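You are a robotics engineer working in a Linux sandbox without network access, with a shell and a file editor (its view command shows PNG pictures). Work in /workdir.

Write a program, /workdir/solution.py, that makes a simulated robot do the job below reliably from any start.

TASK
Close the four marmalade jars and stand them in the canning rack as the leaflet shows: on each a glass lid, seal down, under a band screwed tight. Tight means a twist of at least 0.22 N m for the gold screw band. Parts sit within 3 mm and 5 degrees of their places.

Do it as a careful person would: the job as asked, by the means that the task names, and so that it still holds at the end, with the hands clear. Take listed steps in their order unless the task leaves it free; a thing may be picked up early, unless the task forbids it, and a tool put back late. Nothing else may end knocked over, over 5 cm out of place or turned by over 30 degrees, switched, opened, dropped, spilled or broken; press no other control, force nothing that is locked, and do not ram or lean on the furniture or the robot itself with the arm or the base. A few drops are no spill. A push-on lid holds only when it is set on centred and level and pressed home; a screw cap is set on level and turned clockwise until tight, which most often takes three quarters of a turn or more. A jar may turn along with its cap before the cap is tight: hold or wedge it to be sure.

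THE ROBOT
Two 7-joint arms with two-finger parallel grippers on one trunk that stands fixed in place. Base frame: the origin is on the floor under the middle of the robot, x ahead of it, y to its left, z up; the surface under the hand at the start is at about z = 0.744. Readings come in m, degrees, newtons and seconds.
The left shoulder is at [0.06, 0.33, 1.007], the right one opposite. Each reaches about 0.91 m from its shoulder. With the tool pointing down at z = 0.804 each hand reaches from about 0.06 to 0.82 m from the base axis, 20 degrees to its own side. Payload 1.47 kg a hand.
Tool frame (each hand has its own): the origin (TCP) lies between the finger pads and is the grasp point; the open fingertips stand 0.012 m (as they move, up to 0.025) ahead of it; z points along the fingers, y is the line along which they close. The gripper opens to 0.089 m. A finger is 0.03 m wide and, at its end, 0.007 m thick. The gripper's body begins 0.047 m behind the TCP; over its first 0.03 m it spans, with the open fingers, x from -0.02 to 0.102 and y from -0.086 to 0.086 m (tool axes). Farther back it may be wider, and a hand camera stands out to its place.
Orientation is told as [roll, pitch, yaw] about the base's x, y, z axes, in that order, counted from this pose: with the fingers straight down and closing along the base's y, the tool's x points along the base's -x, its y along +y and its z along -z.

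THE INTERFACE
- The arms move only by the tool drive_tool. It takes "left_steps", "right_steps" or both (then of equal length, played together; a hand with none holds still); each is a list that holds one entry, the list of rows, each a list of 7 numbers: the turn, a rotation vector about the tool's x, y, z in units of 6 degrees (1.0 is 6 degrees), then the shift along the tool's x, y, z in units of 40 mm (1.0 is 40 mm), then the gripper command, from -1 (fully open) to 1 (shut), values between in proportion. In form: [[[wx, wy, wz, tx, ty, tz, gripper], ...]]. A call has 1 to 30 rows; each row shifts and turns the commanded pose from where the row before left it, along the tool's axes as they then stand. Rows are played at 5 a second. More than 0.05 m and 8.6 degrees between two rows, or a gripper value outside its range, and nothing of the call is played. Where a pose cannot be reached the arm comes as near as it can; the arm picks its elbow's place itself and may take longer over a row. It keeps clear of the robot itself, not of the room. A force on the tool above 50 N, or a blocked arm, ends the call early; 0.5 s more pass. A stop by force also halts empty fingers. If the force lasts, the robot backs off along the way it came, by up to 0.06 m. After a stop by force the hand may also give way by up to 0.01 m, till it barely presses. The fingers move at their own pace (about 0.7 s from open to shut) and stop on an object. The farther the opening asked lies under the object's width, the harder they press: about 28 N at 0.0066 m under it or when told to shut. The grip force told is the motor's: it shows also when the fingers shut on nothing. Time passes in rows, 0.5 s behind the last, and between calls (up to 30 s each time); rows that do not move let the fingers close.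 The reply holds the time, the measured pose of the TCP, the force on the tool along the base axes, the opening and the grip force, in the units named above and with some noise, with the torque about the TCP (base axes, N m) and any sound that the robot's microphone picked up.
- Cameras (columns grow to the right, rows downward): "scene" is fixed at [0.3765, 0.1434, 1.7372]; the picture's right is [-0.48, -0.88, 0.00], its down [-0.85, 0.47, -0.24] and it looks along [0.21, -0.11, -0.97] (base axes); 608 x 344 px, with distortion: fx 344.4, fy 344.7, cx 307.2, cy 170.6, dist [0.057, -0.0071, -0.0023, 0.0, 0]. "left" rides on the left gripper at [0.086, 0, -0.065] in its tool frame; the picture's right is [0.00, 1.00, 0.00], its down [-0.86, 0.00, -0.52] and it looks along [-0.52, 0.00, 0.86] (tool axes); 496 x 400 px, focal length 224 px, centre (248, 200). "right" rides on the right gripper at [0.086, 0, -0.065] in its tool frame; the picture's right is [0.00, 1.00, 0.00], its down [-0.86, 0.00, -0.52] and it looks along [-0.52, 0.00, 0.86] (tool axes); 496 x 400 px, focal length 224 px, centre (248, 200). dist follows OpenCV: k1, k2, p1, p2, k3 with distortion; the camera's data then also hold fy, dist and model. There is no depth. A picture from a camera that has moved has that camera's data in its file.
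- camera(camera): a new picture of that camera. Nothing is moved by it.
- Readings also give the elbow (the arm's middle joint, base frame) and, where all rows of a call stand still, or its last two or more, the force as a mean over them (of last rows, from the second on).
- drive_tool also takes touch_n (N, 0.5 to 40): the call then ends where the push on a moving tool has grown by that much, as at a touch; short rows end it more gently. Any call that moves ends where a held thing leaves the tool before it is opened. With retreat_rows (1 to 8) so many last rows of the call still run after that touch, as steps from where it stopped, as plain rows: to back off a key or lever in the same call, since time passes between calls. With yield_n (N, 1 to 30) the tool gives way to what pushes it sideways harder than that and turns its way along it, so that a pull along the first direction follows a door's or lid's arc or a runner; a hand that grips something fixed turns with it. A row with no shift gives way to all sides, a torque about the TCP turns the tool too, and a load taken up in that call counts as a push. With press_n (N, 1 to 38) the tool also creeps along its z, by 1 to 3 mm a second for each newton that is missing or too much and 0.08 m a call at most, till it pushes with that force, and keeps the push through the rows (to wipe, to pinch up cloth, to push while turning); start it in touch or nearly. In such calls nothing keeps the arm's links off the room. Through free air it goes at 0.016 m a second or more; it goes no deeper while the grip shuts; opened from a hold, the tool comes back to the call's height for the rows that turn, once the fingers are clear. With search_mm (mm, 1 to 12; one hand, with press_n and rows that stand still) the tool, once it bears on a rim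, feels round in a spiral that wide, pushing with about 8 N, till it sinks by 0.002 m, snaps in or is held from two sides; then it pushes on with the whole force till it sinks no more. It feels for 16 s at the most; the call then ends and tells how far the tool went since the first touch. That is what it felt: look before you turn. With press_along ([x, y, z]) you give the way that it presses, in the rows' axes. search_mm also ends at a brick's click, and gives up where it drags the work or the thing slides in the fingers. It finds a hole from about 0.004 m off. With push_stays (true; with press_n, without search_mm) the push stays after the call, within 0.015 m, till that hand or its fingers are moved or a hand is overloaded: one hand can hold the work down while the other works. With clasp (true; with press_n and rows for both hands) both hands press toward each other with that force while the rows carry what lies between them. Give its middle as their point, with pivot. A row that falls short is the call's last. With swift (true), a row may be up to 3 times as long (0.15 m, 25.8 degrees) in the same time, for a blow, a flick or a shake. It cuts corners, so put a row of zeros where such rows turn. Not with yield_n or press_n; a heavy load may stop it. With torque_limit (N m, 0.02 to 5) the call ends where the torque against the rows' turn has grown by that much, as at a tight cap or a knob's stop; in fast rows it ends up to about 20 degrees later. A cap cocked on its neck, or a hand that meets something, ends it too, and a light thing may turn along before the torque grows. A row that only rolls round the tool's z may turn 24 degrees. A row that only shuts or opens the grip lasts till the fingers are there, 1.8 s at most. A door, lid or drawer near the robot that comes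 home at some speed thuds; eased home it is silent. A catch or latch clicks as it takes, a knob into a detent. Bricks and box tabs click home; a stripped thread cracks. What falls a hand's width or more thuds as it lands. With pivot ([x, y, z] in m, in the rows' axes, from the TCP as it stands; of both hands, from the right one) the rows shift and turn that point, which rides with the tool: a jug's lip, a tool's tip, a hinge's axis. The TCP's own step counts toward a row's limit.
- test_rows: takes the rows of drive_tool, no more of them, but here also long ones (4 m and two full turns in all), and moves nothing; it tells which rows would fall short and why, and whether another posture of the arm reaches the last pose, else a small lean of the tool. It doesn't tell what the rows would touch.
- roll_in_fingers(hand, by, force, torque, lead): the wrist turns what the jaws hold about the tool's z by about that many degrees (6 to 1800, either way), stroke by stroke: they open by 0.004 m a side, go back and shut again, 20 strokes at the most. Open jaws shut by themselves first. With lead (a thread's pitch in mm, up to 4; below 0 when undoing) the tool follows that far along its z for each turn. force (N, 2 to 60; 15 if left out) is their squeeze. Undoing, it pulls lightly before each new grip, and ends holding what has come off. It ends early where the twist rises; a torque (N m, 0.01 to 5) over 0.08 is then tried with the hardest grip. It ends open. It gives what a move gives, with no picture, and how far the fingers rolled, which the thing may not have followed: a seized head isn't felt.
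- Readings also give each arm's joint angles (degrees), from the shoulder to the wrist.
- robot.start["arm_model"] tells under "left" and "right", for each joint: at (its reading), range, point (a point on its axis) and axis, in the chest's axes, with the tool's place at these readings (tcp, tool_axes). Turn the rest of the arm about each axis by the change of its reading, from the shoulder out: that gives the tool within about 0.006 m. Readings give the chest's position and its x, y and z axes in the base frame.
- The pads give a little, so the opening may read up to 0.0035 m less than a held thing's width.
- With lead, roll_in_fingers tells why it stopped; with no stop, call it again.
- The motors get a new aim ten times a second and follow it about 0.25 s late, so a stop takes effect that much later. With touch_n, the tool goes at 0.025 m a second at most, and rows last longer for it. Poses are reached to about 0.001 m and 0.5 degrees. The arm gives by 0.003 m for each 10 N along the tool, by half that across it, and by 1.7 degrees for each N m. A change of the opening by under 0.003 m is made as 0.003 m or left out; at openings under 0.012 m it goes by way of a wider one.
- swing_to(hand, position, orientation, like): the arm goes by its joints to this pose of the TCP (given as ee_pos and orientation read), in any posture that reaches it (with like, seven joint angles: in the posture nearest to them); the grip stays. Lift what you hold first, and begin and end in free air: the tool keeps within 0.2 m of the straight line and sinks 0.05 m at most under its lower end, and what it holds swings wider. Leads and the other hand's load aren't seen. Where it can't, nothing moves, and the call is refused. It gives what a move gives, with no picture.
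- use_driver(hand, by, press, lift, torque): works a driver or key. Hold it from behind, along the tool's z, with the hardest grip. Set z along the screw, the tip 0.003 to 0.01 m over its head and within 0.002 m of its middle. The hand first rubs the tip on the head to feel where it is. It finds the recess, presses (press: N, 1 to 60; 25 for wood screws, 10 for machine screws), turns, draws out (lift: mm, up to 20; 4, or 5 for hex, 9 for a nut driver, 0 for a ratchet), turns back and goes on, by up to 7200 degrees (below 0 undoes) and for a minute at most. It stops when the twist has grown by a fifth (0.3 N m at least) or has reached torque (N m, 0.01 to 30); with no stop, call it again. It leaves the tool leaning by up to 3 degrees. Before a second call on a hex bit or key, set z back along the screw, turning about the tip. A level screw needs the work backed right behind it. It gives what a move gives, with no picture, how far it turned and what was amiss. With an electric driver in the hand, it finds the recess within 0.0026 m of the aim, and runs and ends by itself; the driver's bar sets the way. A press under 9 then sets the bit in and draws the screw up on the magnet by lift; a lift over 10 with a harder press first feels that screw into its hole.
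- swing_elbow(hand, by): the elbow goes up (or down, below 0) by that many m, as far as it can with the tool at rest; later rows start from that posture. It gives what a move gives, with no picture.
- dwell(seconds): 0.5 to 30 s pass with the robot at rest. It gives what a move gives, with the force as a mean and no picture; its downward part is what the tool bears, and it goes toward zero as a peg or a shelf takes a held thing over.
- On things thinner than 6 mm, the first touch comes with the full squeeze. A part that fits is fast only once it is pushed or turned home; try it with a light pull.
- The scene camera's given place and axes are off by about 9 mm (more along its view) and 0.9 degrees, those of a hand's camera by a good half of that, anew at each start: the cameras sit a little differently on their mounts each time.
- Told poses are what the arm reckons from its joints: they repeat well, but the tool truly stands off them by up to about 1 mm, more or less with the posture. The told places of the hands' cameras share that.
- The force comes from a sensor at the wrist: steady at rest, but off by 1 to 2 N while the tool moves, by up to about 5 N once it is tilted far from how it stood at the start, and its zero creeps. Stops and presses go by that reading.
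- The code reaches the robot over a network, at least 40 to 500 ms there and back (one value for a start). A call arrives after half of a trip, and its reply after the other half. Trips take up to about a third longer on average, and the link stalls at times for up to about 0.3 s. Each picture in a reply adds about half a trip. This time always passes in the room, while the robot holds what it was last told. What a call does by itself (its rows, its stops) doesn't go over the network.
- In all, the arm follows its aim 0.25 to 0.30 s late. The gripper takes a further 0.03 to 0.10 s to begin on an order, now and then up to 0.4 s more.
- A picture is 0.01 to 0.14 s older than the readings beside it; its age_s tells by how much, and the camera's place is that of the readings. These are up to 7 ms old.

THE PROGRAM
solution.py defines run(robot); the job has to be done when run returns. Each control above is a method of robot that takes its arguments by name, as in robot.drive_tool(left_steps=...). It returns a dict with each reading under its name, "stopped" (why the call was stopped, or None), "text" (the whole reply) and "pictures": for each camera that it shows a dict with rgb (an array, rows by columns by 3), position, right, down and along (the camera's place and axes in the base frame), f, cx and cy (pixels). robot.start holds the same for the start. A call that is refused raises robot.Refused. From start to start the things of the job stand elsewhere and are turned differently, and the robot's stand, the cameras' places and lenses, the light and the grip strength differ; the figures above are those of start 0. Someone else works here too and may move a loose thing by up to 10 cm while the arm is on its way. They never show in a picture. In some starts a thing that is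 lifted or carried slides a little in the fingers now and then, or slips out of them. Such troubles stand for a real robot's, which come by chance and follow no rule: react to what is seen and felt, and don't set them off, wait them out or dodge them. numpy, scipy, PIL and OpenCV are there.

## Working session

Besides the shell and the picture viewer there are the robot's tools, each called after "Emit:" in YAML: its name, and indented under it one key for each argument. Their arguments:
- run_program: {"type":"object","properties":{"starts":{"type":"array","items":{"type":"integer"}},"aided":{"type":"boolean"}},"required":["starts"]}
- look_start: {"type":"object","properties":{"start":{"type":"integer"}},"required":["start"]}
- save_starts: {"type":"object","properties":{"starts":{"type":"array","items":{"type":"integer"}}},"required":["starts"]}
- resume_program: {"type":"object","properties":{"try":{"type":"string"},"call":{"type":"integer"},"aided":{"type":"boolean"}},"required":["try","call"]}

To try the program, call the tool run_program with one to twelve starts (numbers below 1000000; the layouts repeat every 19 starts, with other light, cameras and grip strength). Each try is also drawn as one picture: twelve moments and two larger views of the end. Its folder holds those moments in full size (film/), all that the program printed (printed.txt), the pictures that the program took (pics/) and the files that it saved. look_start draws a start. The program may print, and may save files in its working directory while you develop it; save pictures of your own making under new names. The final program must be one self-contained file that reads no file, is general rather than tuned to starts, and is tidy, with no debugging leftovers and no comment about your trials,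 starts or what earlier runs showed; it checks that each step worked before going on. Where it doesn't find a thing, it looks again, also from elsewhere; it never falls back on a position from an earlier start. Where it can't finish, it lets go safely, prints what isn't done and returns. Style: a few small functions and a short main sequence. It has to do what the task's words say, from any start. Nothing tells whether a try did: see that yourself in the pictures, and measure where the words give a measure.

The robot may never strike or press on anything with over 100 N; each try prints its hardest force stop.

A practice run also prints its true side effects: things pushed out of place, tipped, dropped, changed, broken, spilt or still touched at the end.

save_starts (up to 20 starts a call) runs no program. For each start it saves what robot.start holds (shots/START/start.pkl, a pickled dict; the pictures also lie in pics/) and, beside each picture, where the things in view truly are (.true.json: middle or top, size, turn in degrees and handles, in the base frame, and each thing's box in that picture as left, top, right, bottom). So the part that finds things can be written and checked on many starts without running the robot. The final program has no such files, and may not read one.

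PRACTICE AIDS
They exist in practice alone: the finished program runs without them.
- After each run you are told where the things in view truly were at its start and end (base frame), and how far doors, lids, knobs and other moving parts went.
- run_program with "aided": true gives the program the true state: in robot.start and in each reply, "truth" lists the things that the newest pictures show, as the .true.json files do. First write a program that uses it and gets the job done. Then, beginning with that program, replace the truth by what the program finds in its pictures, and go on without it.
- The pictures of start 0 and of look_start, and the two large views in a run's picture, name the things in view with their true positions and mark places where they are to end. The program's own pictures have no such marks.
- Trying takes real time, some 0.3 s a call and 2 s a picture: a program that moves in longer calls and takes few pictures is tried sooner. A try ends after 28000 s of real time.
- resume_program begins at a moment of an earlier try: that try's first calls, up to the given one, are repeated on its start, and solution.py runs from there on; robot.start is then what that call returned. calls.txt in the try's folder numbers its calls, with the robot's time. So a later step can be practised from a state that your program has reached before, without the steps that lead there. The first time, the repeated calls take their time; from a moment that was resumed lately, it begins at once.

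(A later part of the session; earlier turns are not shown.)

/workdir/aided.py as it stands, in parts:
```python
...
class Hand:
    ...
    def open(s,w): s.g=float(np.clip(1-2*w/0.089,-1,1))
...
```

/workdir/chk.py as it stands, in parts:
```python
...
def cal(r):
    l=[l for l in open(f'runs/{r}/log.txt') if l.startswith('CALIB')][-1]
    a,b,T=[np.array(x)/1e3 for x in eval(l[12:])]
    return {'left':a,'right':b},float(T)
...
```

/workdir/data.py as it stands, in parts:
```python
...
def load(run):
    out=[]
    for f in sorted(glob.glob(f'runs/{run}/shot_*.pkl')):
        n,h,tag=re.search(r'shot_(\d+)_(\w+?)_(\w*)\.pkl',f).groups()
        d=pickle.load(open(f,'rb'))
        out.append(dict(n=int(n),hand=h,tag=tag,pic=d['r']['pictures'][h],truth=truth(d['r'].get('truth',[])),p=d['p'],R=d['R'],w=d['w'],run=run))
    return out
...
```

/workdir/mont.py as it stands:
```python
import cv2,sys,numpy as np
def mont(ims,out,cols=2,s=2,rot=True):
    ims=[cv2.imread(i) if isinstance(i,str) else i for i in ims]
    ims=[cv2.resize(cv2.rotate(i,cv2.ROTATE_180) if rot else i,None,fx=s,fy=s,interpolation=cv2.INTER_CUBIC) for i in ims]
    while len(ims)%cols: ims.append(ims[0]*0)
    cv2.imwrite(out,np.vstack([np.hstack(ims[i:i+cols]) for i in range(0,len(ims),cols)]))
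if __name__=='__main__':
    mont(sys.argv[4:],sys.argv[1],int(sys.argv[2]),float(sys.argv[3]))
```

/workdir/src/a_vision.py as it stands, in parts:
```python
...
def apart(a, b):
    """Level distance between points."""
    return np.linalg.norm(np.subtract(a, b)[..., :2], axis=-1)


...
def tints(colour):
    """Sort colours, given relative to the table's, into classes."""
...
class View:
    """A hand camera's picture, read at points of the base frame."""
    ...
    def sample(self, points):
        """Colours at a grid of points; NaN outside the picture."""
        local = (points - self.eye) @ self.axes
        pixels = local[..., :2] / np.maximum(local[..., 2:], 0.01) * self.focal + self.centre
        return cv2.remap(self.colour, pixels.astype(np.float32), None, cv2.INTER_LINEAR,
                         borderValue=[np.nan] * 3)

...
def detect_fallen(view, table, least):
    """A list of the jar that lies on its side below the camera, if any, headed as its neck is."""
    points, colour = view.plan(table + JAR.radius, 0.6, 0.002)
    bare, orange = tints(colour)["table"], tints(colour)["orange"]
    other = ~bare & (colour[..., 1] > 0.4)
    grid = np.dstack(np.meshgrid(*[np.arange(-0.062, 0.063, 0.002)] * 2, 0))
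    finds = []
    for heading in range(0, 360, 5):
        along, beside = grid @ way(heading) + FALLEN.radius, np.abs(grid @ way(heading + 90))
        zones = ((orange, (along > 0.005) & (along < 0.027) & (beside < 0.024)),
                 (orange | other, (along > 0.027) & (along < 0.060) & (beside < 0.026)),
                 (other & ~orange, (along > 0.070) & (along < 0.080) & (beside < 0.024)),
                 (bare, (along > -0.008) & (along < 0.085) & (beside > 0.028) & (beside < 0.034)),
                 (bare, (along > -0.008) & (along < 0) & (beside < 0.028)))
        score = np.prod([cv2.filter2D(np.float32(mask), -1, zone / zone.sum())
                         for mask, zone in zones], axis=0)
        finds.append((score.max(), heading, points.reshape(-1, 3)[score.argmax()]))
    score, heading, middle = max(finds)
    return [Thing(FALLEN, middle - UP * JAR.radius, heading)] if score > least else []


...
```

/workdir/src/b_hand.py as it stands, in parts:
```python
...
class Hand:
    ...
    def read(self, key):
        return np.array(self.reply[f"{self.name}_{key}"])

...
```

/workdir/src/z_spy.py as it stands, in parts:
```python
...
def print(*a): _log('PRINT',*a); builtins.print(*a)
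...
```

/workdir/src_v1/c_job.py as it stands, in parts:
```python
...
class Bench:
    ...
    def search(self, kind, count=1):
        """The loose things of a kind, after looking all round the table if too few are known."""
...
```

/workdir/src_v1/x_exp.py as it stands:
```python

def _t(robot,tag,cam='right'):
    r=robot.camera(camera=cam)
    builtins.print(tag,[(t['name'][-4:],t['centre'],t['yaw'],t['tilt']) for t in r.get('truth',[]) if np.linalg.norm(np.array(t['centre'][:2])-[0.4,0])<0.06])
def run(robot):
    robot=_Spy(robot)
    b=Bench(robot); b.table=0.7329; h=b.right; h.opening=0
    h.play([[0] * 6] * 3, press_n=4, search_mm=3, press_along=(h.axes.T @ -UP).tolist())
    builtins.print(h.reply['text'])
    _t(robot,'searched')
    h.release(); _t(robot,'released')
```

```bash
cd /workdir && cat src/z_spy.py; echo ------; cat src/x_exp.py; echo -----; cat mk mkexp S L; echo ----; cat t2.py t4.py; ls; ls runs 2>/dev/null | tail -30
```

```text
import pickle, sys, time, traceback
def _log(*a):
    with open('log.txt','a') as f: __builtins__['print'](*a,file=f) if isinstance(__builtins__,dict) else __builtins__.print(*a,file=f)
import builtins
def print(*a): _log('PRINT',*a); builtins.print(*a)
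def _where():
    n=[f.name for f in traceback.extract_stack()]
    return '.'.join(x for x in n[n.index('attempt')+1 if 'attempt' in n else -4:] if x not in('close_next_jar','follow','views','view','play','call','_where','picture','camera') and not x.startswith('_w'))
class _Spy:
    def __init__(s,r): s.r=r; s.start=r.start; s.Refused=r.Refused; s.n=0; s.last=r.start
    def camera(s,camera):
        r=s.r.camera(camera=camera); s.n+=1; w=_where()
        R=Rotation.from_euler('xyz',s.last[camera+'_orientation'],degrees=True).as_matrix()*[-1,1,-1]; p=np.array(s.last[camera+'_ee_pos'])
        pickle.dump({'r':r,'p':p,'R':R,'w':s.last[camera+'_width']},open(f'shot_{s.n:03d}_{camera}_{w.replace("_","").replace(".","_")}.pkl','wb'))
        _log('LOOK',s.n,w,*[(t['name'][-4:],t['centre'],t['yaw'],t['tilt']) for t in r.get('truth',[]) if np.linalg.norm(t['centre'][:2]-p[:2])<0.085])
        return r
    def __getattr__(s,name):
        def call(**k):
            h=k.get('hand') or ('left' if 'left_steps' in k else 'right')
            L=s.last=getattr(s.r,name)(**k)
            extra=[l for l in L['text'].split('\n') if l and not l.startswith(('left_','right_','chest','time_s','left joints','right joints','stopped','stops so'))]
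            _log(h[0],L['time_s'],_where(),L[h+'_ee_pos'],L[h+'_orientation'],'F',L[h+'_wrist_force'],'Tz',L['left_ft_torque'][2],L['right_ft_torque'][2],'w',L[h+'_width'],'ey',round(L[h+'_elbow'][1],2),[round(a) for a in L[h+'_joint angles']],(L['stopped'] or '')[:150].split('; the commanded')[0],extra or '')
            return L
        return call
def _wrap(owner,name,show):
    f=getattr(owner,name) if not isinstance(owner,dict) else owner[name]
    def _w(*a,**k):
        o=f(*a,**k); _log(name.upper(),show(o,*a)); return o
    _w.__name__=name
    setattr(owner,name,_w) if not isinstance(owner,dict) else owner.__setitem__(name,_w)
_mm=lambda v: None if v is None else np.round(np.array(v)*1e3,1)
_wrap(globals(),'calibration',lambda o,*a:[_mm(x) for x in o])
_wrap(globals(),'place',lambda o,h,foot,*a:(h.load.kind.name,_mm(o),_mm(foot),_mm(h.load_foot-foot)))
_wrap(globals(),'twist_on_band',lambda o,*a:round(o,3))
_wrap(Hand,'sight',lambda o,h,v,t:(t.kind.name,_mm(o),h.load and _mm(h.load.foot),h.load and _mm(h.load.seen)))
_run=run
def run(robot):
    try: _run(_Spy(robot))
    except Exception: _log(traceback.format_exc()); raise
    finally: _log('CPU',time.process_time())
------

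def _lay(b,jar,x,y,top):
    L=b.left; b.make_room(L); L.rest(b.table); L.opening=.085
    L.move(b.at(jar.foot+0.0125*way(90),0.145),90,-40); L.lower(jar.foot+0.0125*way(90)+UP*.048,.02); L.grip(JAR); L.rise(b.table+.12)
    p=b.at((.47,0),.04); L.move(p+UP*.08,-30,50); L.lower(p,.01,.01); L.set_fingers(.085); L.rise(b.table+.15)
    h=b.hand_for((x,y)); b.make_room(h); h.opening=.085; q=b.at((x,y),.04)
    _,h0,h1=min((abs(h.unwound(150+a,p)-h.outward(p))+abs(h.unwound(top+a,q)-h.outward(q)),h.unwound(150+a,p),h.unwound(top+a,q)) for a in (0,180))
    h.move(p+UP*.08,h0,0); h.lower(p,.03); h.grip(JAR); h.move(p+UP*.07); h.move(q+UP*.07,h1,0); h.lower(q,.01,.01); h.set_fingers(.085); h.rise(b.table+.15)
def run(robot):
    robot=_Spy(robot); b=Bench(robot); calibrate(b); look_at_rack(b); R=b.right
    cup=b.cups[3]; hd=R.outward(cup); R.opening=.07
    p=cup+UP*.0835-.01*tool_axes(hd,30)[:,2]; R.move(p+UP*.06,hd,30); R.lower(p,.03); b.filled[3]=False; take(b,R,Thing(CLOSED,cup)); R.rise(b.table+.17)
    jar=b.examine(stand_on_work_spot(b,R))
    for x,y,top in ((.5,.25,90),(.45,.15,30),(.68,.25,10),(.7,.2,-80),(.72,.22,170),(.4,.1,130),(.38,0,0),(.4,-.05,180),(.7,-.27,20),(.55,-.2,100),(.5,.03,-30)):
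        def step(b):
            global J
            _lay(b,jar,x,y,top); b.things=[]; _log('TEST',x,y,top)
            f=b.examine(Thing(FALLEN,b.at((x+.01,y),0))); builtins.print(x,y,top,f and (f.kind.name,f.foot.round(3),f.heading))
            J=fetch_jar(b); _log('END')
        if not attempt(b,step): return
        jar=J
    jar=hold_jar(b,jar); u=twist_on_band(b); R.grip(BAND); T=[]
    for i in range(10):
        R.play([[*R.axes[2]*.7,0,0,0]],pivot=((jar.foot-R.position)*[1,1,0]@R.axes).tolist()); T.append(round(twist_on_band(b)-u,2))
    builtins.print(T)
-----
#!/bin/sh
cd /workdir; cat src/a_vision.py src/b_hand.py src/c_job.py > solution.py
for f in "$@"; do cat src/$f.py >> solution.py; done
python3 -c "import solution"
#!/usr/bin/env python3
import sys,os
from chk import *
M,T=cal(sys.argv[1])
open('src/x_cal.py','w').write(f'''
def calibrate(bench):
    bench.left.mount=np.array({M['left'].tolist()}); bench.right.mount=np.array({M['right'].tolist()}); bench.table={T}
    back_off(bench)
''')
os.system('./mk z_spy x_cal '+' '.join(sys.argv[2:]))
#!/usr/bin/env python3
import sys,glob,re,numpy as np
for r in [g for a in sys.argv[1:] for g in sorted(glob.glob(f'/workdir/runs/{a}*'))]:
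    L=open(r+'/log.txt').read().split('\n'); print('==',r[14:],end=' ')
    ey=[float(m.group(1)) for l in L if l[:2]=='l ' and (m:=re.search(r' ey (\S+)',l))]
    pl={}
    for l in L:
        if m:=re.match(r"PLACE \('(.*?)', np.float64\((.*?)\)",l): pl.setdefault(m.group(1),[]).append(float(m.group(2)))
    print('ey',max(ey),{k[:4]:(min(v),max(v)) for k,v in pl.items()})
    for i,l in enumerate(L):
        if (l.startswith('PRINT') and 'All four' not in l) or 'Error' in l:
            p=[x for x in L[:i] if x[:2] in('l ','r ')][-1]; print('   ',i+1,l[6:120],'|',p[:110].split(' F ')[0])
        elif l[:2] in('l ','r ') and l.endswith("']"): print('   ',i+1,l[:60],l[l.index("['"):][:200])
        elif l.startswith('SIGHT') and 'None' in l[:32]: print('   ',i+1,l[:50])
#!/bin/sh
sed -n "$2p" /workdir/runs/$1*/log.txt | sed -E 's/ Tz [^w]* w / w /; s/ ey [^ ]*//; s/np.float64//; s/array//g' | cut -c1-${3:-200}
----
from chk import *
import a_vision as A
for r in [g[5:] for a in sys.argv[1:] for g in sorted(glob.glob(f'runs/{a}*'))]:
    S=load(r); M,T=cal(r); seen=set()
    for s in S:
        if not s['tag'].endswith('look'): continue
        v=View(s['pic'],M[s['hand']]); lying=[(p,yaw) for k,p,yaw,tilt in s['truth'] if k=='jar' and tilt>60]
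        key=(*np.round(v.eye*30),len(lying))
        if key in seen: continue
        seen.add(key); t0=time.time(); F=detect_fallen(v,T)
        for p,yaw in lying:
            sl=apart(v.eye,p)/(v.eye[2]-T-.028)
            if sl<.65: print(r,s['n'],'TRUE slope',round(sl,2),array(A.DBG),[(f.heading,np.round((f.foot-p)@way(array([f.heading,f.heading+90])).T*1e3)) for f in F])
        for f in F:
            if A.DBG[0]>.12 and not any(apart(p,f.foot)<.03 for p,_ in lying): print(r,s['n'],'false',round(apart(v.eye,f.foot)/(v.eye[2]-T-.028),2),array(A.DBG),min([(round(float(apart(p,f.foot)),3),k) for k,p,_,_ in s['truth']],default=None))
print(time.time()-t0)
import sys,re,glob
for part in open(glob.glob(f'runs/{sys.argv[1]}*/log.txt')[0]).read().split('TEST')[1:]:
    L=part.split('END')[0].split('\n'); M=[l for l in L if re.match(r'[lr] \S+ fetch_jar.(pick|stand)',l)]
    ey=[float(re.search(r' ey (\S+)',l).group(1)) for l in M]
    print(L[0],M and M[0][0],ey and (min(ey),max(ey)),[l[13:30] for l in L if l.startswith('PLACE')],[re.search(r' ey \S+ (\[.*?\])',l).group(1) for l in M if 'set_fingers' in l],[l[l.index("['"):] for l in L if l.endswith("']")])
L
S
aided.py
cal.pkl
chk.py
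data.py
fk.py
mk
mkexp
mont.py
old
pics
runs
shots
shots.py
solution.py
src
src_v1
start0
swivel.py
t1.py
t10.py
t2.py
t3.py
t4.py
t5.py
t6.py
t7.py
t8.py
t9.py
v
vis0.py
011_start15
012_start15
012_start3
013_start1
013_start4
013_start5
013_start6
013_start7
013_start8
014_start1
015_start1
016_start0
016_start1
016_start10
016_start11
016_start12
016_start13
016_start14
016_start16
016_start17
016_start18
016_start2
016_start9
017_start11
018_start16
019_start11
019_start15
019_start16
019_start17
020_start15
```

```bash
cd /workdir && cat chk.py data.py shots.py; cat src/x_cal.py; ls runs/020_start15 runs/017_start11 runs/018_start16 | head -120
```

```text
import sys,time; sys.path.insert(0,'src')
from data import *
from a_vision import *
import collections
from numpy import array
np.set_printoptions(precision=3,suppress=True,linewidth=200)
KS=(JAR,LID,BAND,LIDDED,CLOSED)
def standing(s,T):
    out=[]
    for k,p,_,tilt in s['truth']:
        if k=='rack' or p[2]>T+.007 or tilt>20: continue
        n=len([t for t in s['truth'] if apart(t[1],p)<.005 and t[1][2]<T+.09])
        out.append(({'lid':LID,'band':BAND}.get(k) or [JAR,LIDDED,CLOSED][n-1],p))
    return out
def cal(r):
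    l=[l for l in open(f'runs/{r}/log.txt') if l.startswith('CALIB')][-1]
    a,b,T=[np.array(x)/1e3 for x in eval(l[12:])]
    return {'left':a,'right':b},float(T)
if __name__=='__main__':
  D=collections.defaultdict(list)
  for r in [g[5:] for a in sys.argv[1:] for g in sorted(glob.glob(f'runs/{a}*'))]:
    S=load(r); M,T=cal(r)
    for s in S:
        if 'take' in s['tag']: continue
        v=View(s['pic'],M[s['hand']]); tr=standing(s,T)
        for k in KS:
            F=detect(v,k,T)
            for f in F:
                c=[p for kk,p in tr if kk is k and apart(p,f.foot)<.007]
                if not c: print(r,'FALSE',s['n'],s['tag'],k.name,f.foot,array(f[1:]),array([v.share(Thing(k,f.foot),a*f.scale,b) for a,b,_ in k.tints]))
                elif 'confirm' in s['tag'] and apart(f.foot,s['p'])<(.09 if k.height>.05 else .02): D[s['tag'],k.name].append([apart(c[0],f.foot)*1e3,f.scale,f.quality,*[v.share(Thing(k,f.foot),a*f.scale,b) for a,b,_ in k.tints]])
  np.set_printoptions(precision=2)
  for k,a in sorted(D.items()): print(k,len(a),*np.percentile(a,[0,50,100],axis=0).T)
import pickle,glob,re,numpy as np
KIND={'marmalade jar':'jar','glass jar lid':'lid','gold screw band':'band','canning rack':'rack'}
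H={'jar':.08,'lid':.014,'band':.022,'rack':.054}
def truth(tr): return [(KIND[t['name']],np.array([*t['centre'][:2],t['centre'][2]-H[KIND[t['name']]]/2]),t['yaw'],t['tilt']) for t in tr if t['name'] in KIND]
def load(run):
    out=[]
    for f in sorted(glob.glob(f'runs/{run}/shot_*.pkl')):
        n,h,tag=re.search(r'shot_(\d+)_(\w+?)_(\w*)\.pkl',f).groups()
        d=pickle.load(open(f,'rb'))
        out.append(dict(n=int(n),hand=h,tag=tag,pic=d['r']['pictures'][h],truth=truth(d['r'].get('truth',[])),p=d['p'],R=d['R'],w=d['w'],run=run))
    return out
RUNS=['009_start1','010_start1','010_start2','010_start3','010_start15']
import json
def starts():
    out=[]
    for f in sorted(glob.glob('shots/*/start.pkl')):
        d=pickle.load(open(f,'rb'))
        for h in('left','right'):
            out.append(dict(n=0,hand=h,tag='start',pic=d['pictures'][h],truth=truth(json.load(open(f.replace('start.pkl',f'pics/000_{h}.true.json')))['things']),run=f.split('/')[1],p=np.array(d[h+'_ee_pos'])))
    return out
import sys,glob,pickle
from mont import mont
run=glob.glob(f'runs/{sys.argv[1]}*')[0]
ims=[]
for n in sys.argv[4:]:
    d=pickle.load(open(glob.glob(f'{run}/shot_{int(n):03d}*')[0],'rb'))
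    ims.append(list(d['r']['pictures'].values())[0]['rgb'][...,::-1].copy())
mont(ims,'v/a.png',int(sys.argv[2]),float(sys.argv[3]))

def calibrate(bench):
    bench.left.mount=np.array([-0.0023, 0.0045, -0.006, 0.0003, -0.0005, 0.0009]); bench.right.mount=np.array([0.010199999999999999, -0.0031, 0.0158, 0.003, -0.0045, 0.0072]); bench.table=0.7382000000000001
    back_off(bench)
runs/017_start11:
calls.txt
film
film.png
log.txt
pics
printed.txt
shot_001_right_lookatrack.pkl
shot_002_left_fetchjar_survey.pkl
shot_003_right_fetchjar_survey.pkl
shot_004_left_fetchjar_survey.pkl
shot_005_right_fetchjar_survey.pkl
shot_006_left_fetchjar_survey.pkl
shot_007_right_fetchjar_survey.pkl
shot_008_left_fetchjar_survey.pkl
shot_009_right_fetchjar_survey.pkl
shot_010_left_fetchjar_survey.pkl
shot_011_right_fetchjar_survey.pkl
shot_012_left_fetchjar_survey.pkl
shot_013_right_fetchjar_survey.pkl
shot_014_left_fetchjar_survey.pkl
shot_015_right_fetchjar_survey.pkl
shot_016_right_fetchjar_survey_examine.pkl
shot_017_right_fetchjar_examine.pkl
shot_018_left_fetchjar_examine.pkl
shot_019_right_holdjar_confirm.pkl
shot_020_right_holdjar_confirm.pkl
shot_021_right_standinrack_take.pkl
shot_022_right_standinrack.pkl
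shot_023_right_lookatrack.pkl
shot_024_left_fetchjar_examine.pkl
shot_025_left_fetchjar_pick_confirm.pkl
shot_026_left_fetchjar_pick_take.pkl
shot_027_left_fetchjar_examine.pkl
shot_028_left_putonlid_setonjar_pick_confirm.pkl
shot_029_left_putonlid_setonjar_pick_take.pkl
shot_030_left_putonlid_setonjar_confirm.pkl
shot_031_right_putonband_setonjar_pick_confirm.pkl
shot_032_right_putonband_setonjar_pick_take.pkl
shot_033_right_putonband_setonjar_confirm.pkl
shot_034_right_holdjar_confirm.pkl
shot_035_right_holdjar_confirm.pkl
shot_036_right_standinrack_take.pkl
shot_037_right_standinrack.pkl
shot_038_right_lookatrack.pkl
shot_039_left_fetchjar_examine.pkl
shot_040_left_fetchjar_pick_confirm.pkl
shot_041_left_fetchjar_pick_take.pkl
shot_042_left_fetchjar_examine.pkl
shot_043_left_putonlid_setonjar_pick_confirm.pkl
shot_044_left_putonlid_setonjar_pick_take.pkl
shot_045_left_putonlid_setonjar_confirm.pkl
shot_046_right_putonband_setonjar_pick_confirm.pkl
shot_047_right_putonband_setonjar_pick_take.pkl
shot_048_right_putonband_setonjar_confirm.pkl
shot_049_right_holdjar_confirm.pkl
shot_050_right_holdjar_confirm.pkl
shot_051_right_standinrack_take.pkl
shot_052_right_standinrack.pkl
shot_053_right_lookatrack.pkl
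shot_054_right_finish_lookatrack.pkl
solution.py

runs/018_start16:
calls.txt
film
film.png
log.txt
pics
printed.txt
shot_001_right_lookatrack.pkl
shot_002_left_fetchjar_survey.pkl
shot_003_right_fetchjar_survey.pkl
shot_004_left_fetchjar_survey.pkl
shot_005_right_fetchjar_survey.pkl
shot_006_left_fetchjar_survey.pkl
shot_007_right_fetchjar_survey.pkl
shot_008_left_fetchjar_survey.pkl
shot_009_right_fetchjar_survey.pkl
shot_010_right_fetchjar_examine.pkl
shot_011_left_fetchjar_examine.pkl
shot_012_left_putonlid_setonjar_pick_confirm.pkl
shot_013_left_putonlid_setonjar_pick_take.pkl
shot_014_left_putonlid_setonjar_confirm.pkl
shot_015_right_putonband_setonjar_pick_confirm.pkl
shot_016_right_putonband_setonjar_pick_take.pkl
shot_017_right_putonband_setonjar_confirm.pkl
shot_018_right_holdjar_confirm.pkl
shot_019_right_holdjar_confirm.pkl
shot_020_right_standinrack_take.pkl
shot_021_right_standinrack.pkl
shot_022_right_lookatrack.pkl
shot_023_left_fetchjar_examine.pkl
shot_024_left_fetchjar_pick_confirm.pkl
shot_025_left_fetchjar_pick_confirm.pkl
shot_026_left_fetchjar_pick_confirm.pkl
shot_027_right_lookatrack.pkl
shot_028_left_fetchjar_survey.pkl
shot_029_right_fetchjar_survey.pkl
shot_030_left_fetchjar_examine.pkl
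shot_031_left_fetchjar_pick_confirm.pkl
shot_032_left_fetchjar_pick_take.pkl
shot_033_left_fetchjar_examine.pkl
shot_034_left_putonlid_setonjar_pick_confirm.pkl
shot_035_left_putonlid_setonjar_pick_take.pkl
shot_036_left_putonlid_setonjar_confirm.pkl
shot_037_right_putonband_setonjar_pick_confirm.pkl
shot_038_right_putonband_setonjar_pick_take.pkl
shot_039_right_putonband_setonjar_confirm.pkl
shot_040_right_holdjar_confirm.pkl
shot_041_right_holdjar_confirm.pkl
shot_042_right_standinrack_take.pkl
shot_043_right_standinrack.pkl
shot_044_right_lookatrack.pkl
shot_045_right_fetchjar_examine.pkl
shot_046_right_fetchjar_examine.pkl
shot_047_right_fetchjar_examine.pkl
shot_048_right_lookatrack.pkl
shot_049_left_fetchjar_survey.pkl
shot_050_right_fetchjar_survey.pkl
```

```bash
cd /workdir && export OMP_NUM_THREADS=1 && ls runs/020_start15 | grep shot && cat > t2.py <<'E'
from chk import *
from mont import mont
ims=[]
for r,c,ns in (('020_start15','019_start15',(4,5)),('017_start11','016_start11',(16,17)),('018_start16','016_start16',(9,10))):
    S=load(r); M,T=cal(c)
    for s in S:
        if s['n'] not in ns: continue
        v=View(s['pic'],M[s['hand']]); lying=[(p,yaw) for k,p,yaw,tilt in s['truth'] if k=='jar' and tilt>60]
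        print(r,s['n'],lying,[(f.foot,f.heading) for f in detect_fallen(v,T,0.01)])
        if not lying: continue
        p=lying[0][0]
        x,y=np.meshgrid(*[np.arange(-.07,.07,.0005)]*2)
        c_=v.sample(np.dstack([p[0]+x,p[1]+y,T+.028+0*x])); t=tints(c_)
        im=np.nan_to_num(c_*110).clip(0,255).astype(np.uint8)[...,::-1].copy()
        cl=np.zeros_like(im); cl[t['table']]=(90,90,90); cl[t['pale']]+=np.uint8((160,0,0)); cl[t['gold']]+=np.uint8((0,160,0)); cl[t['orange']]+=np.uint8((0,0,160))
        ims+= [im,cl]
mont(ims,'v/a.png',4,1)
E
python3 t2.py
```

```text
shot_001_right_.pkl
shot_002_right_.pkl
shot_003_right_.pkl
shot_004_left_step_examine.pkl
shot_005_left_step_fetchjar_examine.pkl
shot_006_right_step_fetchjar_examine.pkl
shot_007_right_step_fetchjar_examine.pkl
020_start15 4 [(array([0.5  , 0.243, 0.726]), 0.0)] [(array([0.5  , 0.258, 0.738]), 275)]
020_start15 5 [(array([0.5  , 0.243, 0.726]), 0.0)] [(array([0.501, 0.256, 0.738]), 275)]
017_start11 16 [(array([ 0.455, -0.06 ,  0.734]), -167.0)] [(array([ 0.457, -0.064,  0.747]), 285)]
017_start11 17 [(array([ 0.455, -0.06 ,  0.734]), -167.0)] [(array([ 0.455, -0.065,  0.747]), 285)]
018_start16 9 [(array([ 0.473, -0.253,  0.733]), -145.0)] [(array([ 0.494, -0.033,  0.744]), 175)]
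018_start16 10 [(array([ 0.473, -0.253,  0.733]), -145.0)] [(array([ 0.47 , -0.246,  0.744]), 125)]
```

View /workdir/v/a.png

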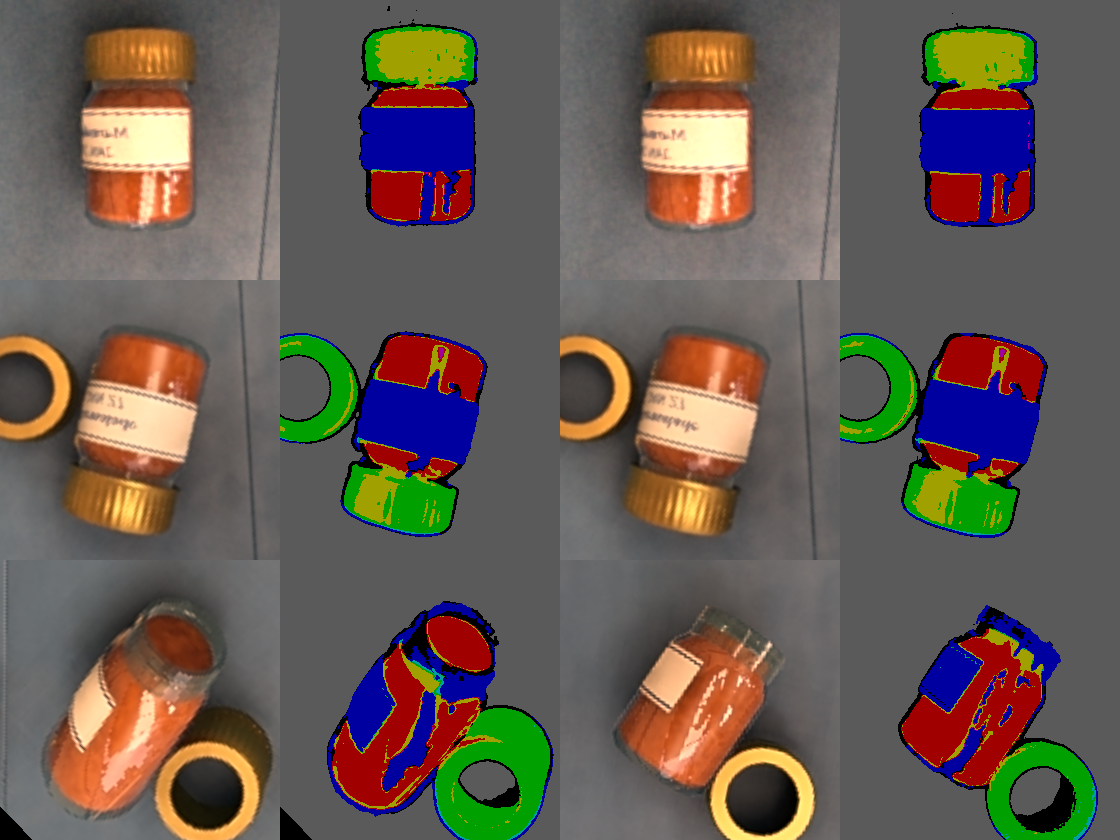

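```bash
cd /workdir && export OMP_NUM_THREADS=1 && python3 - <<'E'
s=open('src/a_vision.py').read()
s=s.replace('''    bare, orange = tints(colour)["table"], tints(colour)["orange"]
''','''    classes = tints(colour)
    bare, orange = classes["table"], classes["orange"] & ~classes["gold"]
''')
open('src/a_vision.py','w').write(s)
E
cat > t3.py <<'E'
from chk import *
for r,c in (('020_start15','019_start15'),('017_start11','016_start11'),('018_start16','016_start16'),('016_start11','016_start11'),('016_start16','016_start16')):
    S=load(r); M,T=cal(c); seen=set()
    for s in S:
        v=View(s['pic'],M[s['hand']]); lying=[(p,yaw) for k,p,yaw,tilt in s['truth'] if k=='jar' and tilt>60]
        key=(*np.round(v.eye*30),len(lying))
        if key in seen or not lying: continue
        seen.add(key)
        p=lying[0][0]; sl=apart(v.eye,p)/(v.eye[2]-T-.028)
        if sl>.65: continue
        lv=[l for l in (.05,.1,.2,.3,.4,.5,.6,.7) if detect_fallen(v,T,l)]
        print(r,s['n'],round(sl,2),lv[-1:],[(np.round((f.foot-p)[:2]*1e3),f.heading) for f in detect_fallen(v,T,0.01)])
E
python3 t3.py; ./mkexp 019_start15 x_exp
```

```text
020_start15 4 0.05 [0.6] [(array([0., 3.]), 90)]
017_start11 2 0.53 [0.3] [(array([-3., -6.]), 275)]
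017_start11 3 0.16 [0.5] [(array([ 1., -2.]), 285)]
017_start11 8 0.54 [0.3] [(array([ 2., -7.]), 285)]
017_start11 9 0.4 [0.4] [(array([ 2., -8.]), 285)]
017_start11 11 0.58 [] [(array([19., -8.]), 270)]
017_start11 16 0.03 [0.6] [(array([ 2., -4.]), 285)]
018_start16 3 0.53 [0.1] [(array([8., 8.]), 150)]
018_start16 7 0.34 [0.4] [(array([-4.,  9.]), 125)]
018_start16 10 0.04 [0.5] [(array([-3.,  5.]), 125)]
016_start11 44 0.54 [0.3] [(array([-2., -5.]), 275)]
016_start11 45 0.16 [0.5] [(array([-0., -3.]), 285)]
016_start11 50 0.53 [0.3] [(array([ 3., -9.]), 285)]
016_start11 51 0.41 [0.4] [(array([ 1., -8.]), 285)]
016_start11 53 0.58 [] [(array([304.,  32.]), 255)]
016_start11 90 0.4 [0.4] [(array([ 1., -8.]), 285)]
016_start16 42 0.63 [0.2] [(array([ 3., 10.]), 135)]
016_start16 55 0.43 [0.2] [(array([ 4., -2.]), 120)]
016_start16 65 0.48 [0.1] [(array([5., 6.]), 140)]
016_start16 69 0.38 [0.4] [(array([-5.,  8.]), 125)]
016_start16 72 0.17 [0.6] [(array([-5.,  5.]), 125)]
016_start16 81 0.19 [0.6] [(array([-3.,  5.]), 125)]
```

Emit:
resume_program:
  try: "019_start15"
  call: 495
  aided: true

```text
start 15: the program ran to its end; ended at 1178 s after 162 calls; force stops 0; side effects: yd marmalade4 is still touched; picture: runs/021_start15/film.png
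truly, at the start (base frame, m): canning rack middle [0.74, -0.055, 0.766], turned -88.0 degrees; marmalade jar middle [0.775, 0.22, 0.778], turned -98.0 degrees; glass jar lid middle [0.572, -0.033, 0.745], turned -105.0 degrees; marmalade jar middle [0.8, 0.127, 0.778], turned -93.0 degrees; glass jar lid middle [0.707, 0.111, 0.745], turned -74.0 degrees; marmalade jar middle [0.82, -0.226, 0.778], turned -71.0 degrees; glass jar lid middle [0.584, 0.148, 0.745], turned -103.0 degrees; marmalade jar middle [0.863, -0.36, 0.778], turned -44.0 degrees; glass jar lid middle [0.651, 0.232, 0.745], turned -85.0 degrees; gold screw band middle [0.569, -0.119, 0.749], turned -93.0 degrees; gold screw band middle [0.723, -0.236, 0.749], turned -92.0 degrees; gold screw band middle [0.603, -0.285, 0.749], turned -54.0 degrees; gold screw band middle [0.587, -0.198, 0.749], turned -85.0 degrees
truly, at the end (base frame, m): canning rack middle [0.74, -0.055, 0.766], turned -88.0 degrees; marmalade jar middle [0.789, -0.1, 0.782], turned 82.0 degrees; glass jar lid middle [0.693, -0.01, 0.824], turned 65.0 degrees; marmalade jar middle [0.785, -0.007, 0.782], turned 131.0 degrees; glass jar lid middle [0.789, -0.1, 0.824], turned 142.0 degrees; marmalade jar middle [0.693, -0.01, 0.782], turned -173.0 degrees; glass jar lid middle [0.785, -0.007, 0.824], turned 120.0 degrees; marmalade jar middle [0.438, -0.013, 0.804], turned -124.0 degrees; glass jar lid middle [0.439, -0.017, 0.846], turned 145.0 degrees; gold screw band middle [0.693, -0.01, 0.822], turned -14.0 degrees; gold screw band middle [0.438, -0.017, 0.844], turned 49.0 degrees; gold screw band middle [0.789, -0.1, 0.822], turned 64.0 degrees; gold screw band middle [0.785, -0.007, 0.822], turned 43.0 degrees
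0.5 0.25 90 ('fallen jar', array([0.501, 0.244, 0.738]), 90)
0.45 0.15 30 ('fallen jar', array([0.447, 0.147, 0.738]), 30)
0.68 0.25 10 ('fallen jar', array([0.678, 0.25 , 0.738]), 10)
step: the left hand did not get where it was sent
```

```bash
cd /workdir && python3 t4.py 021; wc -l runs/021*/log.txt; grep -n "fetch_jar" runs/021*/log.txt | sed -E 's/ Tz [^w]* w / w /; s/np.float64//; s/array//g; s/step.fetch_jar.//' | cut -c1-330 | tail -48
```

```text
 0.5 0.25 90 [] [] [' np.float64(-3.3)'] [] []
 0.45 0.15 30 [] [] [' np.float64(-2.1)'] [] []
 0.68 0.25 10 [] [] [] [] ["['the left forearm leant on something, up to 44 N', 'hardest press of base, trunk or arm so far: 43 N']"]
172 runs/021_start15/log.txt
58:l 966.8 examine [0.4617, 0.2519, 0.9089] [-0.4, 30.0, 168.7] F [-0.1, -0.6, -0.1] w 0.0853 ey 0.29 [-10, -23, 28, 160, 33, 12, -24]  
59:LOOK 5 examine (' jar', [0.5, 0.241, 0.766], 0.0, 90) (' lid', [0.5, 0.283, 0.766], 0.0, 90) ('band', [0.5, 0.281, 0.766], 180.0, 90)
60:l 971.0 pick_fallen.move [0.501, 0.2453, 0.8734] [0.2, 50.3, 90.1] F [0.3, -0.3, 0.1] w 0.0853 ey 0.33 [12, 13, -23, 127, 59, 71, -138]  
61:l 972.3 pick_fallen.reach_down.lower.move [0.4992, 0.2463, 0.8304] [-0.7, 50.4, 89.4] F [0.5, -0.8, -0.1] w 0.0853 ey 0.32 [11, 19, -22, 127, 63, 68, -144]  
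62:l 973.5 pick_fallen.reach_down.lower.move [0.501, 0.2458, 0.8237] [0.4, 50.3, 90.2] F [-0.1, -0.1, 0.3] w 0.0853 ey 0.32 [10, 20, -22, 126, 63, 69, -144]  
63:l 977.4 pick_fallen.reach_down.lower [0.5008, 0.2459, 0.7781] [0.4, 50.3, 90.2] F [0.0, -0.6, -0.2] w 0.0853 ey 0.32 [9, 27, -20, 125, 67, 67, -150]  
64:l 979.2 pick_fallen.grip.set_fingers [0.5009, 0.2459, 0.778] [0.4, 50.3, 90.2] F [-0.1, -0.9, 0.8] w 0.0551 ey 0.32 [9, 27, -20, 125, 67, 67, -150]  
65:l 985.5 stand_on_work_spot.carry [0.4294, 0.0122, 0.8061] [-0.1, -39.7, -89.8] F [0.1, -0.2, -3.4] w 0.0551 ey 0.24 [52, 15, -20, 135, 82, 38, 52]  
66:l 986.8 stand_on_work_spot.place.move [0.4295, 0.0121, 0.8061] [-0.1, -39.7, -89.9] F [0.1, -0.2, -3.3] w 0.0551 ey 0.24 [52, 15, -20, 134, 82, 38, 52]  
67:l 988.0 stand_on_work_spot.place.lower.move [0.4298, 0.0118, 0.8085] [0.3, -40.0, -90.1] F [0.0, -0.3, -3.2] w 0.0551 ey 0.25 [52, 15, -20, 135, 82, 38, 51]  
68:l 989.3 stand_on_work_spot.place.lower.move [0.4287, 0.012, 0.7995] [0.3, -40.0, -90.1] F [-0.1, -0.1, -3.4] w 0.0551 ey 0.24 [52, 16, -20, 134, 84, 38, 50]  
69:l 991.5 stand_on_work_spot.place.lower [0.4292, 0.0119, 0.783] [0.3, -40.0, -90.1] F [0.1, -0.4, -3.4] w 0.0551 ey 0.23 [51, 19, -19, 134, 87, 38, 46] stopped in row 8 (left hand): the force on the tool changed by as much as was asked 
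71:l 992.6 stand_on_work_spot.set_fingers [0.4298, 0.0111, 0.7835] [0.3, -40.1, -90.1] F [0.0, -0.3, -0.2] w 0.0796 ey 0.23 [51, 19, -19, 134, 87, 38, 46]  
72:l 994.0 stand_on_work_spot.rise.move [0.4301, 0.0117, 0.8729] [-0.6, -40.0, -89.5] F [0.2, -0.2, -0.4] w 0.0796 ey 0.28 [52, 5, -21, 136, 68, 38, 66]  
73:l 995.5 examine.hover.make_room.rest.rise.move [0.4299, 0.0115, 0.918] [0.3, -40.0, -90.1] F [0.6, -0.4, -0.2] w 0.0801 ey 0.31 [52, -2, -21, 136, 59, 39, 75]  
74:l 998.5 examine.hover.make_room.rest [0.5001, 0.3001, 0.9385] [0.0, 0.1, 179.8] F [0.1, -0.8, 0.0] w 0.0796 ey 0.33 [25, -4, -20, 126, -2, 58, 5]  
75:r 1001.0 examine.hover.move [0.3997, -0.026, 0.9075] [0.3, 30.0, -138.0] F [0.2, 1.2, -0.2] w 0.0803 ey -0.34 [46, -11, -5, 153, -5, 8, 4]  
76:r 1001.9 examine [0.3999, -0.0263, 0.9077] [0.3, 30.0, -138.0] F [0.2, 0.8, -0.2] w 0.0803 ey -0.34 [46, -11, -5, 153, -5, 8, 3]  
77:LOOK 6 examine (' jar', [0.43, 0.0, 0.778], -126.0, 0) (' lid', [0.43, 0.0, 0.82], 143.0, 0) ('band', [0.43, 0.0, 0.818], 47.0, 0)
110:l 1062.3 examine.hover.move [0.4104, 0.1642, 0.9084] [-0.5, 30.0, 154.6] F [0.1, -0.4, 0.0] w 0.0853 ey 0.28 [-7, -32, 41, 162, 52, 19, -36]  
111:l 1063.2 examine [0.4107, 0.1642, 0.9084] [-0.5, 30.0, 154.6] F [0.1, -0.8, -0.2] w 0.0853 ey 0.28 [-7, -32, 41, 162, 52, 19, -36]  
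112:LOOK 8 examine (' jar', [0.443, 0.146, 0.766], -60.0, 90) (' lid', [0.48, 0.167, 0.766], -60.0, 90) ('band', [0.478, 0.166, 0.766], 120.0, 90)
113:l 1067.5 pick_fallen.move [0.4489, 0.1469, 0.8728] [0.1, -25.3, -150.5] F [0.2, -0.4, -0.5] w 0.0853 ey 0.2 [-107, -26, 116, 116, 39, 79, 21]  
114:l 1068.8 pick_fallen.reach_down.lower.move [0.4487, 0.1467, 0.8313] [0.0, -25.5, -150.2] F [-0.2, -0.2, -0.2] w 0.0853 ey 0.18 [-109, -31, 120, 117, 44, 76, 17]  
115:l 1070.0 pick_fallen.reach_down.lower.move [0.4491, 0.1473, 0.8231] [0.0, -25.4, -150.1] F [-0.1, -0.5, -0.1] w 0.0853 ey 0.18 [-111, -31, 121, 117, 44, 75, 17]  
116:l 1073.7 pick_fallen.reach_down.lower [0.4491, 0.1472, 0.7782] [0.0, -25.4, -150.2] F [0.1, -0.5, 0.0] w 0.0853 ey 0.16 [-114, -37, 125, 118, 49, 72, 12]  
117:l 1075.5 pick_fallen.grip.set_fingers [0.4489, 0.1473, 0.7783] [0.0, -25.4, -150.1] F [-1.0, -0.2, 1.3] w 0.0551 ey 0.16 [-114, -37, 125, 118, 49, 72, 13]  
118:l 1080.7 stand_on_work_spot.carry [0.4301, 0.0126, 0.8103] [-0.3, 65.0, 89.9] F [-0.3, 0.3, -3.7] w 0.0551 ey 0.22 [-127, -25, 146, 137, 104, 71, -153]  
119:l 1082.0 stand_on_work_spot.place.move [0.4301, 0.0121, 0.81] [-0.3, 64.9, 89.5] F [-0.2, 0.0, -3.6] w 0.0551 ey 0.22 [-127, -25, 146, 136, 103, 71, -153]  
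120:l 1083.2 stand_on_work_spot.place.lower.move [0.43, 0.012, 0.8083] [-0.3, 64.9, 89.5] F [0.1, 0.0, -3.8] w 0.0551 ey 0.22 [-127, -25, 146, 136, 104, 72, -153]  
121:l 1084.5 stand_on_work_spot.place.lower.move [0.4305, 0.0128, 0.8006] [0.6, 65.1, 90.2] F [-0.1, -0.4, -3.8] w 0.0551 ey 0.21 [-128, -27, 146, 136, 104, 73, -153]  
122:l 1086.8 stand_on_work_spot.place.lower [0.4305, 0.0123, 0.7842] [0.7, 65.1, 90.3] F [-0.4, -0.5, -3.6] w 0.0551 ey 0.2 [-128, -30, 146, 135, 106, 74, -155] stopped in row 8 (left hand): the force on the tool changed by as much as was asked 
124:l 1088.0 stand_on_work_spot.set_fingers [0.4306, 0.0123, 0.7842] [0.6, 65.1, 90.3] F [-0.4, -0.2, -0.2] w 0.0796 ey 0.2 [-128, -31, 146, 135, 106, 74, -155]  
125:l 1089.6 stand_on_work_spot.rise.move [0.4299, 0.012, 0.874] [-0.4, 65.0, 89.6] F [-0.5, -0.5, -0.3] w 0.0796 ey 0.26 [-123, -13, 142, 139, 96, 65, -144]  
126:l 1090.8 examine.hover.make_room.rest.rise.move [0.4303, 0.0124, 0.9171] [-0.3, 64.9, 89.6] F [-0.3, -0.1, -0.7] w 0.0796 ey 0.29 [-120, -4, 139, 139, 91, 61, -138]  
127:l 1094.8 examine.hover.make_room.rest [0.5002, 0.2998, 0.9386] [0.1, 0.1, -179.7] F [-0.2, -0.2, 0.1] w 0.0796 ey 0.33 [18, -4, -14, 126, -1, 58, 5]  
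128:r 1098.0 examine.hover.move [0.4001, -0.0273, 0.9082] [0.0, 30.1, -138.4] F [0.0, 0.9, -0.3] w 0.0803 ey -0.34 [44, -12, -3, 153, -2, 8, 2]  
129:r 1098.9 examine [0.4001, -0.0272, 0.9082] [0.0, 30.1, -138.4] F [-0.1, 1.0, -0.2] w 0.0803 ey -0.34 [44, -12, -3, 153, -3, 8, 2]  
130:LOOK 9 examine (' jar', [0.43, 0.0, 0.778], -126.0, 0) (' lid', [0.43, 0.0, 0.82], 144.0, 0) ('band', [0.43, 0.0, 0.818], 47.0, 0)
163:l 1159.8 examine.hover.move [0.6388, 0.2553, 0.9086] [0.2, 30.1, 172.7] F [-0.2, -1.1, 0.1] w 0.0853 ey 0.32 [4, 11, 3, 127, -1, 12, 1]  
164:l 1160.7 examine [0.6387, 0.2558, 0.9087] [0.3, 30.2, 172.8] F [0.2, -0.5, 0.0] w 0.0853 ey 0.32 [4, 11, 4, 127, -1, 12, 1]  
165:LOOK 11 examine (' jar', [0.675, 0.249, 0.766], -80.0, 90) (' lid', [0.716, 0.256, 0.766], -80.0, 90) ('band', [0.714, 0.256, 0.766], 100.0, 90)
166:l 1164.8 pick_fallen.move [0.6759, 0.2489, 0.8744] [-0.4, -21.2, -171.2] F [0.1, 0.1, -0.4] w 0.0853 ey 0.3 [5, 67, 2, 27, 3, 107, 15]  
167:l 1166.0 pick_fallen.reach_down.lower.move [0.6783, 0.2493, 0.8309] [0.4, -21.4, -171.5] F [-0.2, -0.5, -0.7] w 0.0853 ey 0.3 [4, 65, 2, 37, 4, 99, 14]  
168:l 1167.3 pick_fallen.reach_down.lower.move [0.6798, 0.2488, 0.8242] [-0.1, -21.6, -171.3] F [-0.1, -0.3, -0.5] w 0.0853 ey 0.3 [5, 67, 2, 34, 4, 100, 14]  
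169:l 1171.2 pick_fallen.reach_down.lower [0.6786, 0.2487, 0.7775] [-0.1, -21.6, -171.3] F [0.2, -0.1, -0.2] w 0.0853 ey 0.3 [5, 68, 2, 40, 4, 93, 14]  
170:l 1172.9 pick_fallen.grip.set_fingers [0.6789, 0.2484, 0.778] [-0.3, -21.2, -171.2] F [-0.2, -0.8, -0.2] w 0.0556 ey 0.3 [5, 67, 2, 42, 3, 92, 14]  
171:l 1178.2 stand_on_work_spot.carry [0.4373, -0.0013, 0.8098] [-0.5, 62.7, 91.9] F [-0.3, -0.7, -3.8] w 0.0556 ey 0.52 [-51, 72, 68, 143, -13, -3, -82] stopped in row 19 (left hand): the arm was blocked ['the left forearm leant on something, up to 44 N', 'hardest press of base, trunk or arm so far: 43 N']
```

```bash
cd /workdir && cat fk.py swivel.py; python3 - <<'E'
import glob,re
for r in sorted(glob.glob('runs/01[3-9]*')):
    L=open(r+'/log.txt').read().split('\n')
    o=[]
    for h,f in (('l ',max),('r ',min)):
        e=[(float(m.group(1)),l.split()[2]) for l in L if l[:2]==h and (m:=re.search(r' ey (\S+)',l))]
        o.append(f(e) if e else None)
    print(r,o)
E
```

```text
import pickle,numpy as np,re,glob
from scipy.spatial.transform import Rotation as Rot
M=pickle.load(open('/workdir/shots/0/start.pkl','rb'))['arm_model']
def fk(h,q):
    m=M[h]; R=np.eye(3); t=np.zeros(3); P=[]
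    for i in range(7):
        p=np.array(m['point'][i]); P.append(R@p+t)
        Q=Rot.from_rotvec(np.array(m['axis'][i])*(q[i]-m['at'][i]),degrees=True).as_matrix()
        t=R@(p-Q@p)+t; R=R@Q
    P.append(R@np.array(m['tcp'])+t)
    return np.array(P)+[0,0,1.007]
if __name__=='__main__':
  for d in sorted(glob.glob('runs/010*')):
    E={'l':[],'r':[]}
    for l in open(d+'/log.txt'):
        m=re.search(r'\[(-?\d+(?:, -?\d+){6})\]',l)
        if m and l[0] in 'lr':
            P=fk({'l':'left','r':'right'}[l[0]],eval(m.group(1))); E[l[0]].append(P[3])
            if 'leant' in l: print('LEANT',P[3].round(3),P[4].round(3))
    for k in E:
        e=np.array(E[k]); print(d,k,'xmin',e[e[:,0].argmin()].round(3),'ymin',e[e[:,1].argmin()].round(3),'ymax',e[e[:,1].argmax()].round(3),'zmin',e[e[:,2].argmin()].round(3))
from fk import *
import cv2,sys
rows=[]
for d in sys.argv[1:]:
    im=np.full((220,1700,3),255,np.uint8); cv2.line(im,(0,110),(1700,110),(0,0,0),1); cv2.putText(im,d,(5,15),0,.5,(0,0,0))
    last={}
    for l in open(d+'/log.txt'):
        m=re.search(r'\[(-?\d+(?:, -?\d+){6})\]',l)
        if m and l[:2] in ('l ','r '):
            q=eval(m.group(1)); P=fk({'l':'left','r':'right'}[l[0]],q); t=float(l.split()[1])
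            a=P[4]-P[0]; a/=np.linalg.norm(a); s=np.cross([0,0,1],a); s/=np.linalg.norm(s); u=np.cross(a,s); e=P[3]-P[0]
            sw=np.degrees(np.arctan2(e@s,e@u))*(1 if l[0]=='l' else -1)
            pt=(int(t*4),int(110-sw)); col=(0,0,255) if l[0]=='l' else (255,0,0)
            if l[0] in last: cv2.line(im,last[l[0]],pt,col,1)
            cv2.circle(im,pt,2,col,-1); last[l[0]]=pt
        elif l.startswith('LOOK') and l.split()[2] in('pickjar','picklid','pickband','side','overrack','jarW'): cv2.putText(im,l.split()[2].replace('pick',''),(pt[0]-10,212),0,.4,(0,0,0))
    rows.append(im)
cv2.imwrite('v/a.png',np.vstack(rows))
runs/013_start1 [(0.45, 'run_band_down.current_jar.search.look'), (-0.45, 'run_band_down.current_jar.search.hover.move')]
runs/013_start4 [(0.37, 'stand_in_rack.lower_into_cup.make_room.rest.rise.move'), (-0.45, 'tighten.hold_jar.confirm.look')]
runs/013_start5 [(0.36, 'stand_in_rack.lower_into_cup.make_room.rest.rise.move'), (-0.45, 'tighten.hold_jar.confirm.look')]
runs/013_start6 [(0.37, 'find_parts.search.look'), (-0.37, 'find_parts.search.hover.move')]
runs/013_start7 [(0.37, 'find_parts.search.look'), (-0.46, 'put_on_lid.set_on_jar.pick.make_room.rest.rise.move')]
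runs/013_start8 [(0.37, 'find_parts.search.look'), (-0.37, 'find_parts.search.hover.move')]
runs/014_start1 [None, (-0.26, 'move')]
runs/015_start1 [None, (-0.26, 'run')]
runs/016_start0 [(0.39, 'put_on_lid.set_on_jar.search.look'), (-0.4, 'tighten.hold_jar.confirm.look')]
runs/016_start1 [(0.37, 'find_parts.search.look'), (-0.38, 'fetch_jar.search.hover.move')]
runs/016_start10 [(0.37, 'find_parts.search.look'), (-0.42, 'tighten.hold_jar.confirm.look')]
runs/016_start11 [(0.45, 'stand_in_rack.current_jar.search.look'), (-0.45, 'stand_in_rack.current_jar.search.hover.move')]
runs/016_start12 [(0.37, 'find_parts.search.look'), (-0.38, 'tighten.hold_jar.confirm.look')]
runs/016_start13 [(0.37, 'find_parts.search.look'), (-0.37, 'find_parts.search.hover.move')]
runs/016_start14 [(0.36, 'find_parts.search.look'), (-0.37, 'tighten.hold_jar.confirm.look')]
runs/016_start16 [(0.45, 'fetch_jar.search.look'), (-0.45, 'fetch_jar.search.hover.move')]
runs/016_start17 [(0.38, 'tighten.hold_jar.current_jar.search.look'), (-0.46, 'tighten.hold_jar.move')]
runs/016_start18 [(0.37, 'find_parts.search.look'), (-0.37, 'put_on_lid.set_on_jar.pick.make_room.rest.rise.move')]
runs/016_start2 [(0.36, 'find_parts.search.look'), (-0.37, 'find_parts.search.hover.move')]
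runs/016_start9 [(0.37, 'find_parts.search.look'), (-0.36, 'find_parts.search.hover.move')]
runs/017_start11 [(0.44, 'fetch_jar.survey.hover.move'), (-0.51, 'fetch_jar.pick_fallen.grip.set_fingers')]
runs/018_start16 [(0.44, 'fetch_jar.survey.hover.move'), (-0.45, 'fetch_jar.survey')]
runs/019_start11 [(0.37, 'fetch_jar.survey.hover.move'), (-0.37, 'fetch_jar.survey')]
runs/019_start15 [(0.37, 'fetch_jar.survey.hover.move'), (-0.39, 'put_on_lid.set_on_jar.pick.make_room.rest.rise.move')]
runs/019_start16 [(0.37, 'fetch_jar.survey.hover.move'), (-0.38, 'fetch_jar.examine')]
runs/019_start17 [(0.38, 'stand_in_rack.carry.make_room.rest.rise.move'), (-0.55, 'hold_jar.confirm')]
```

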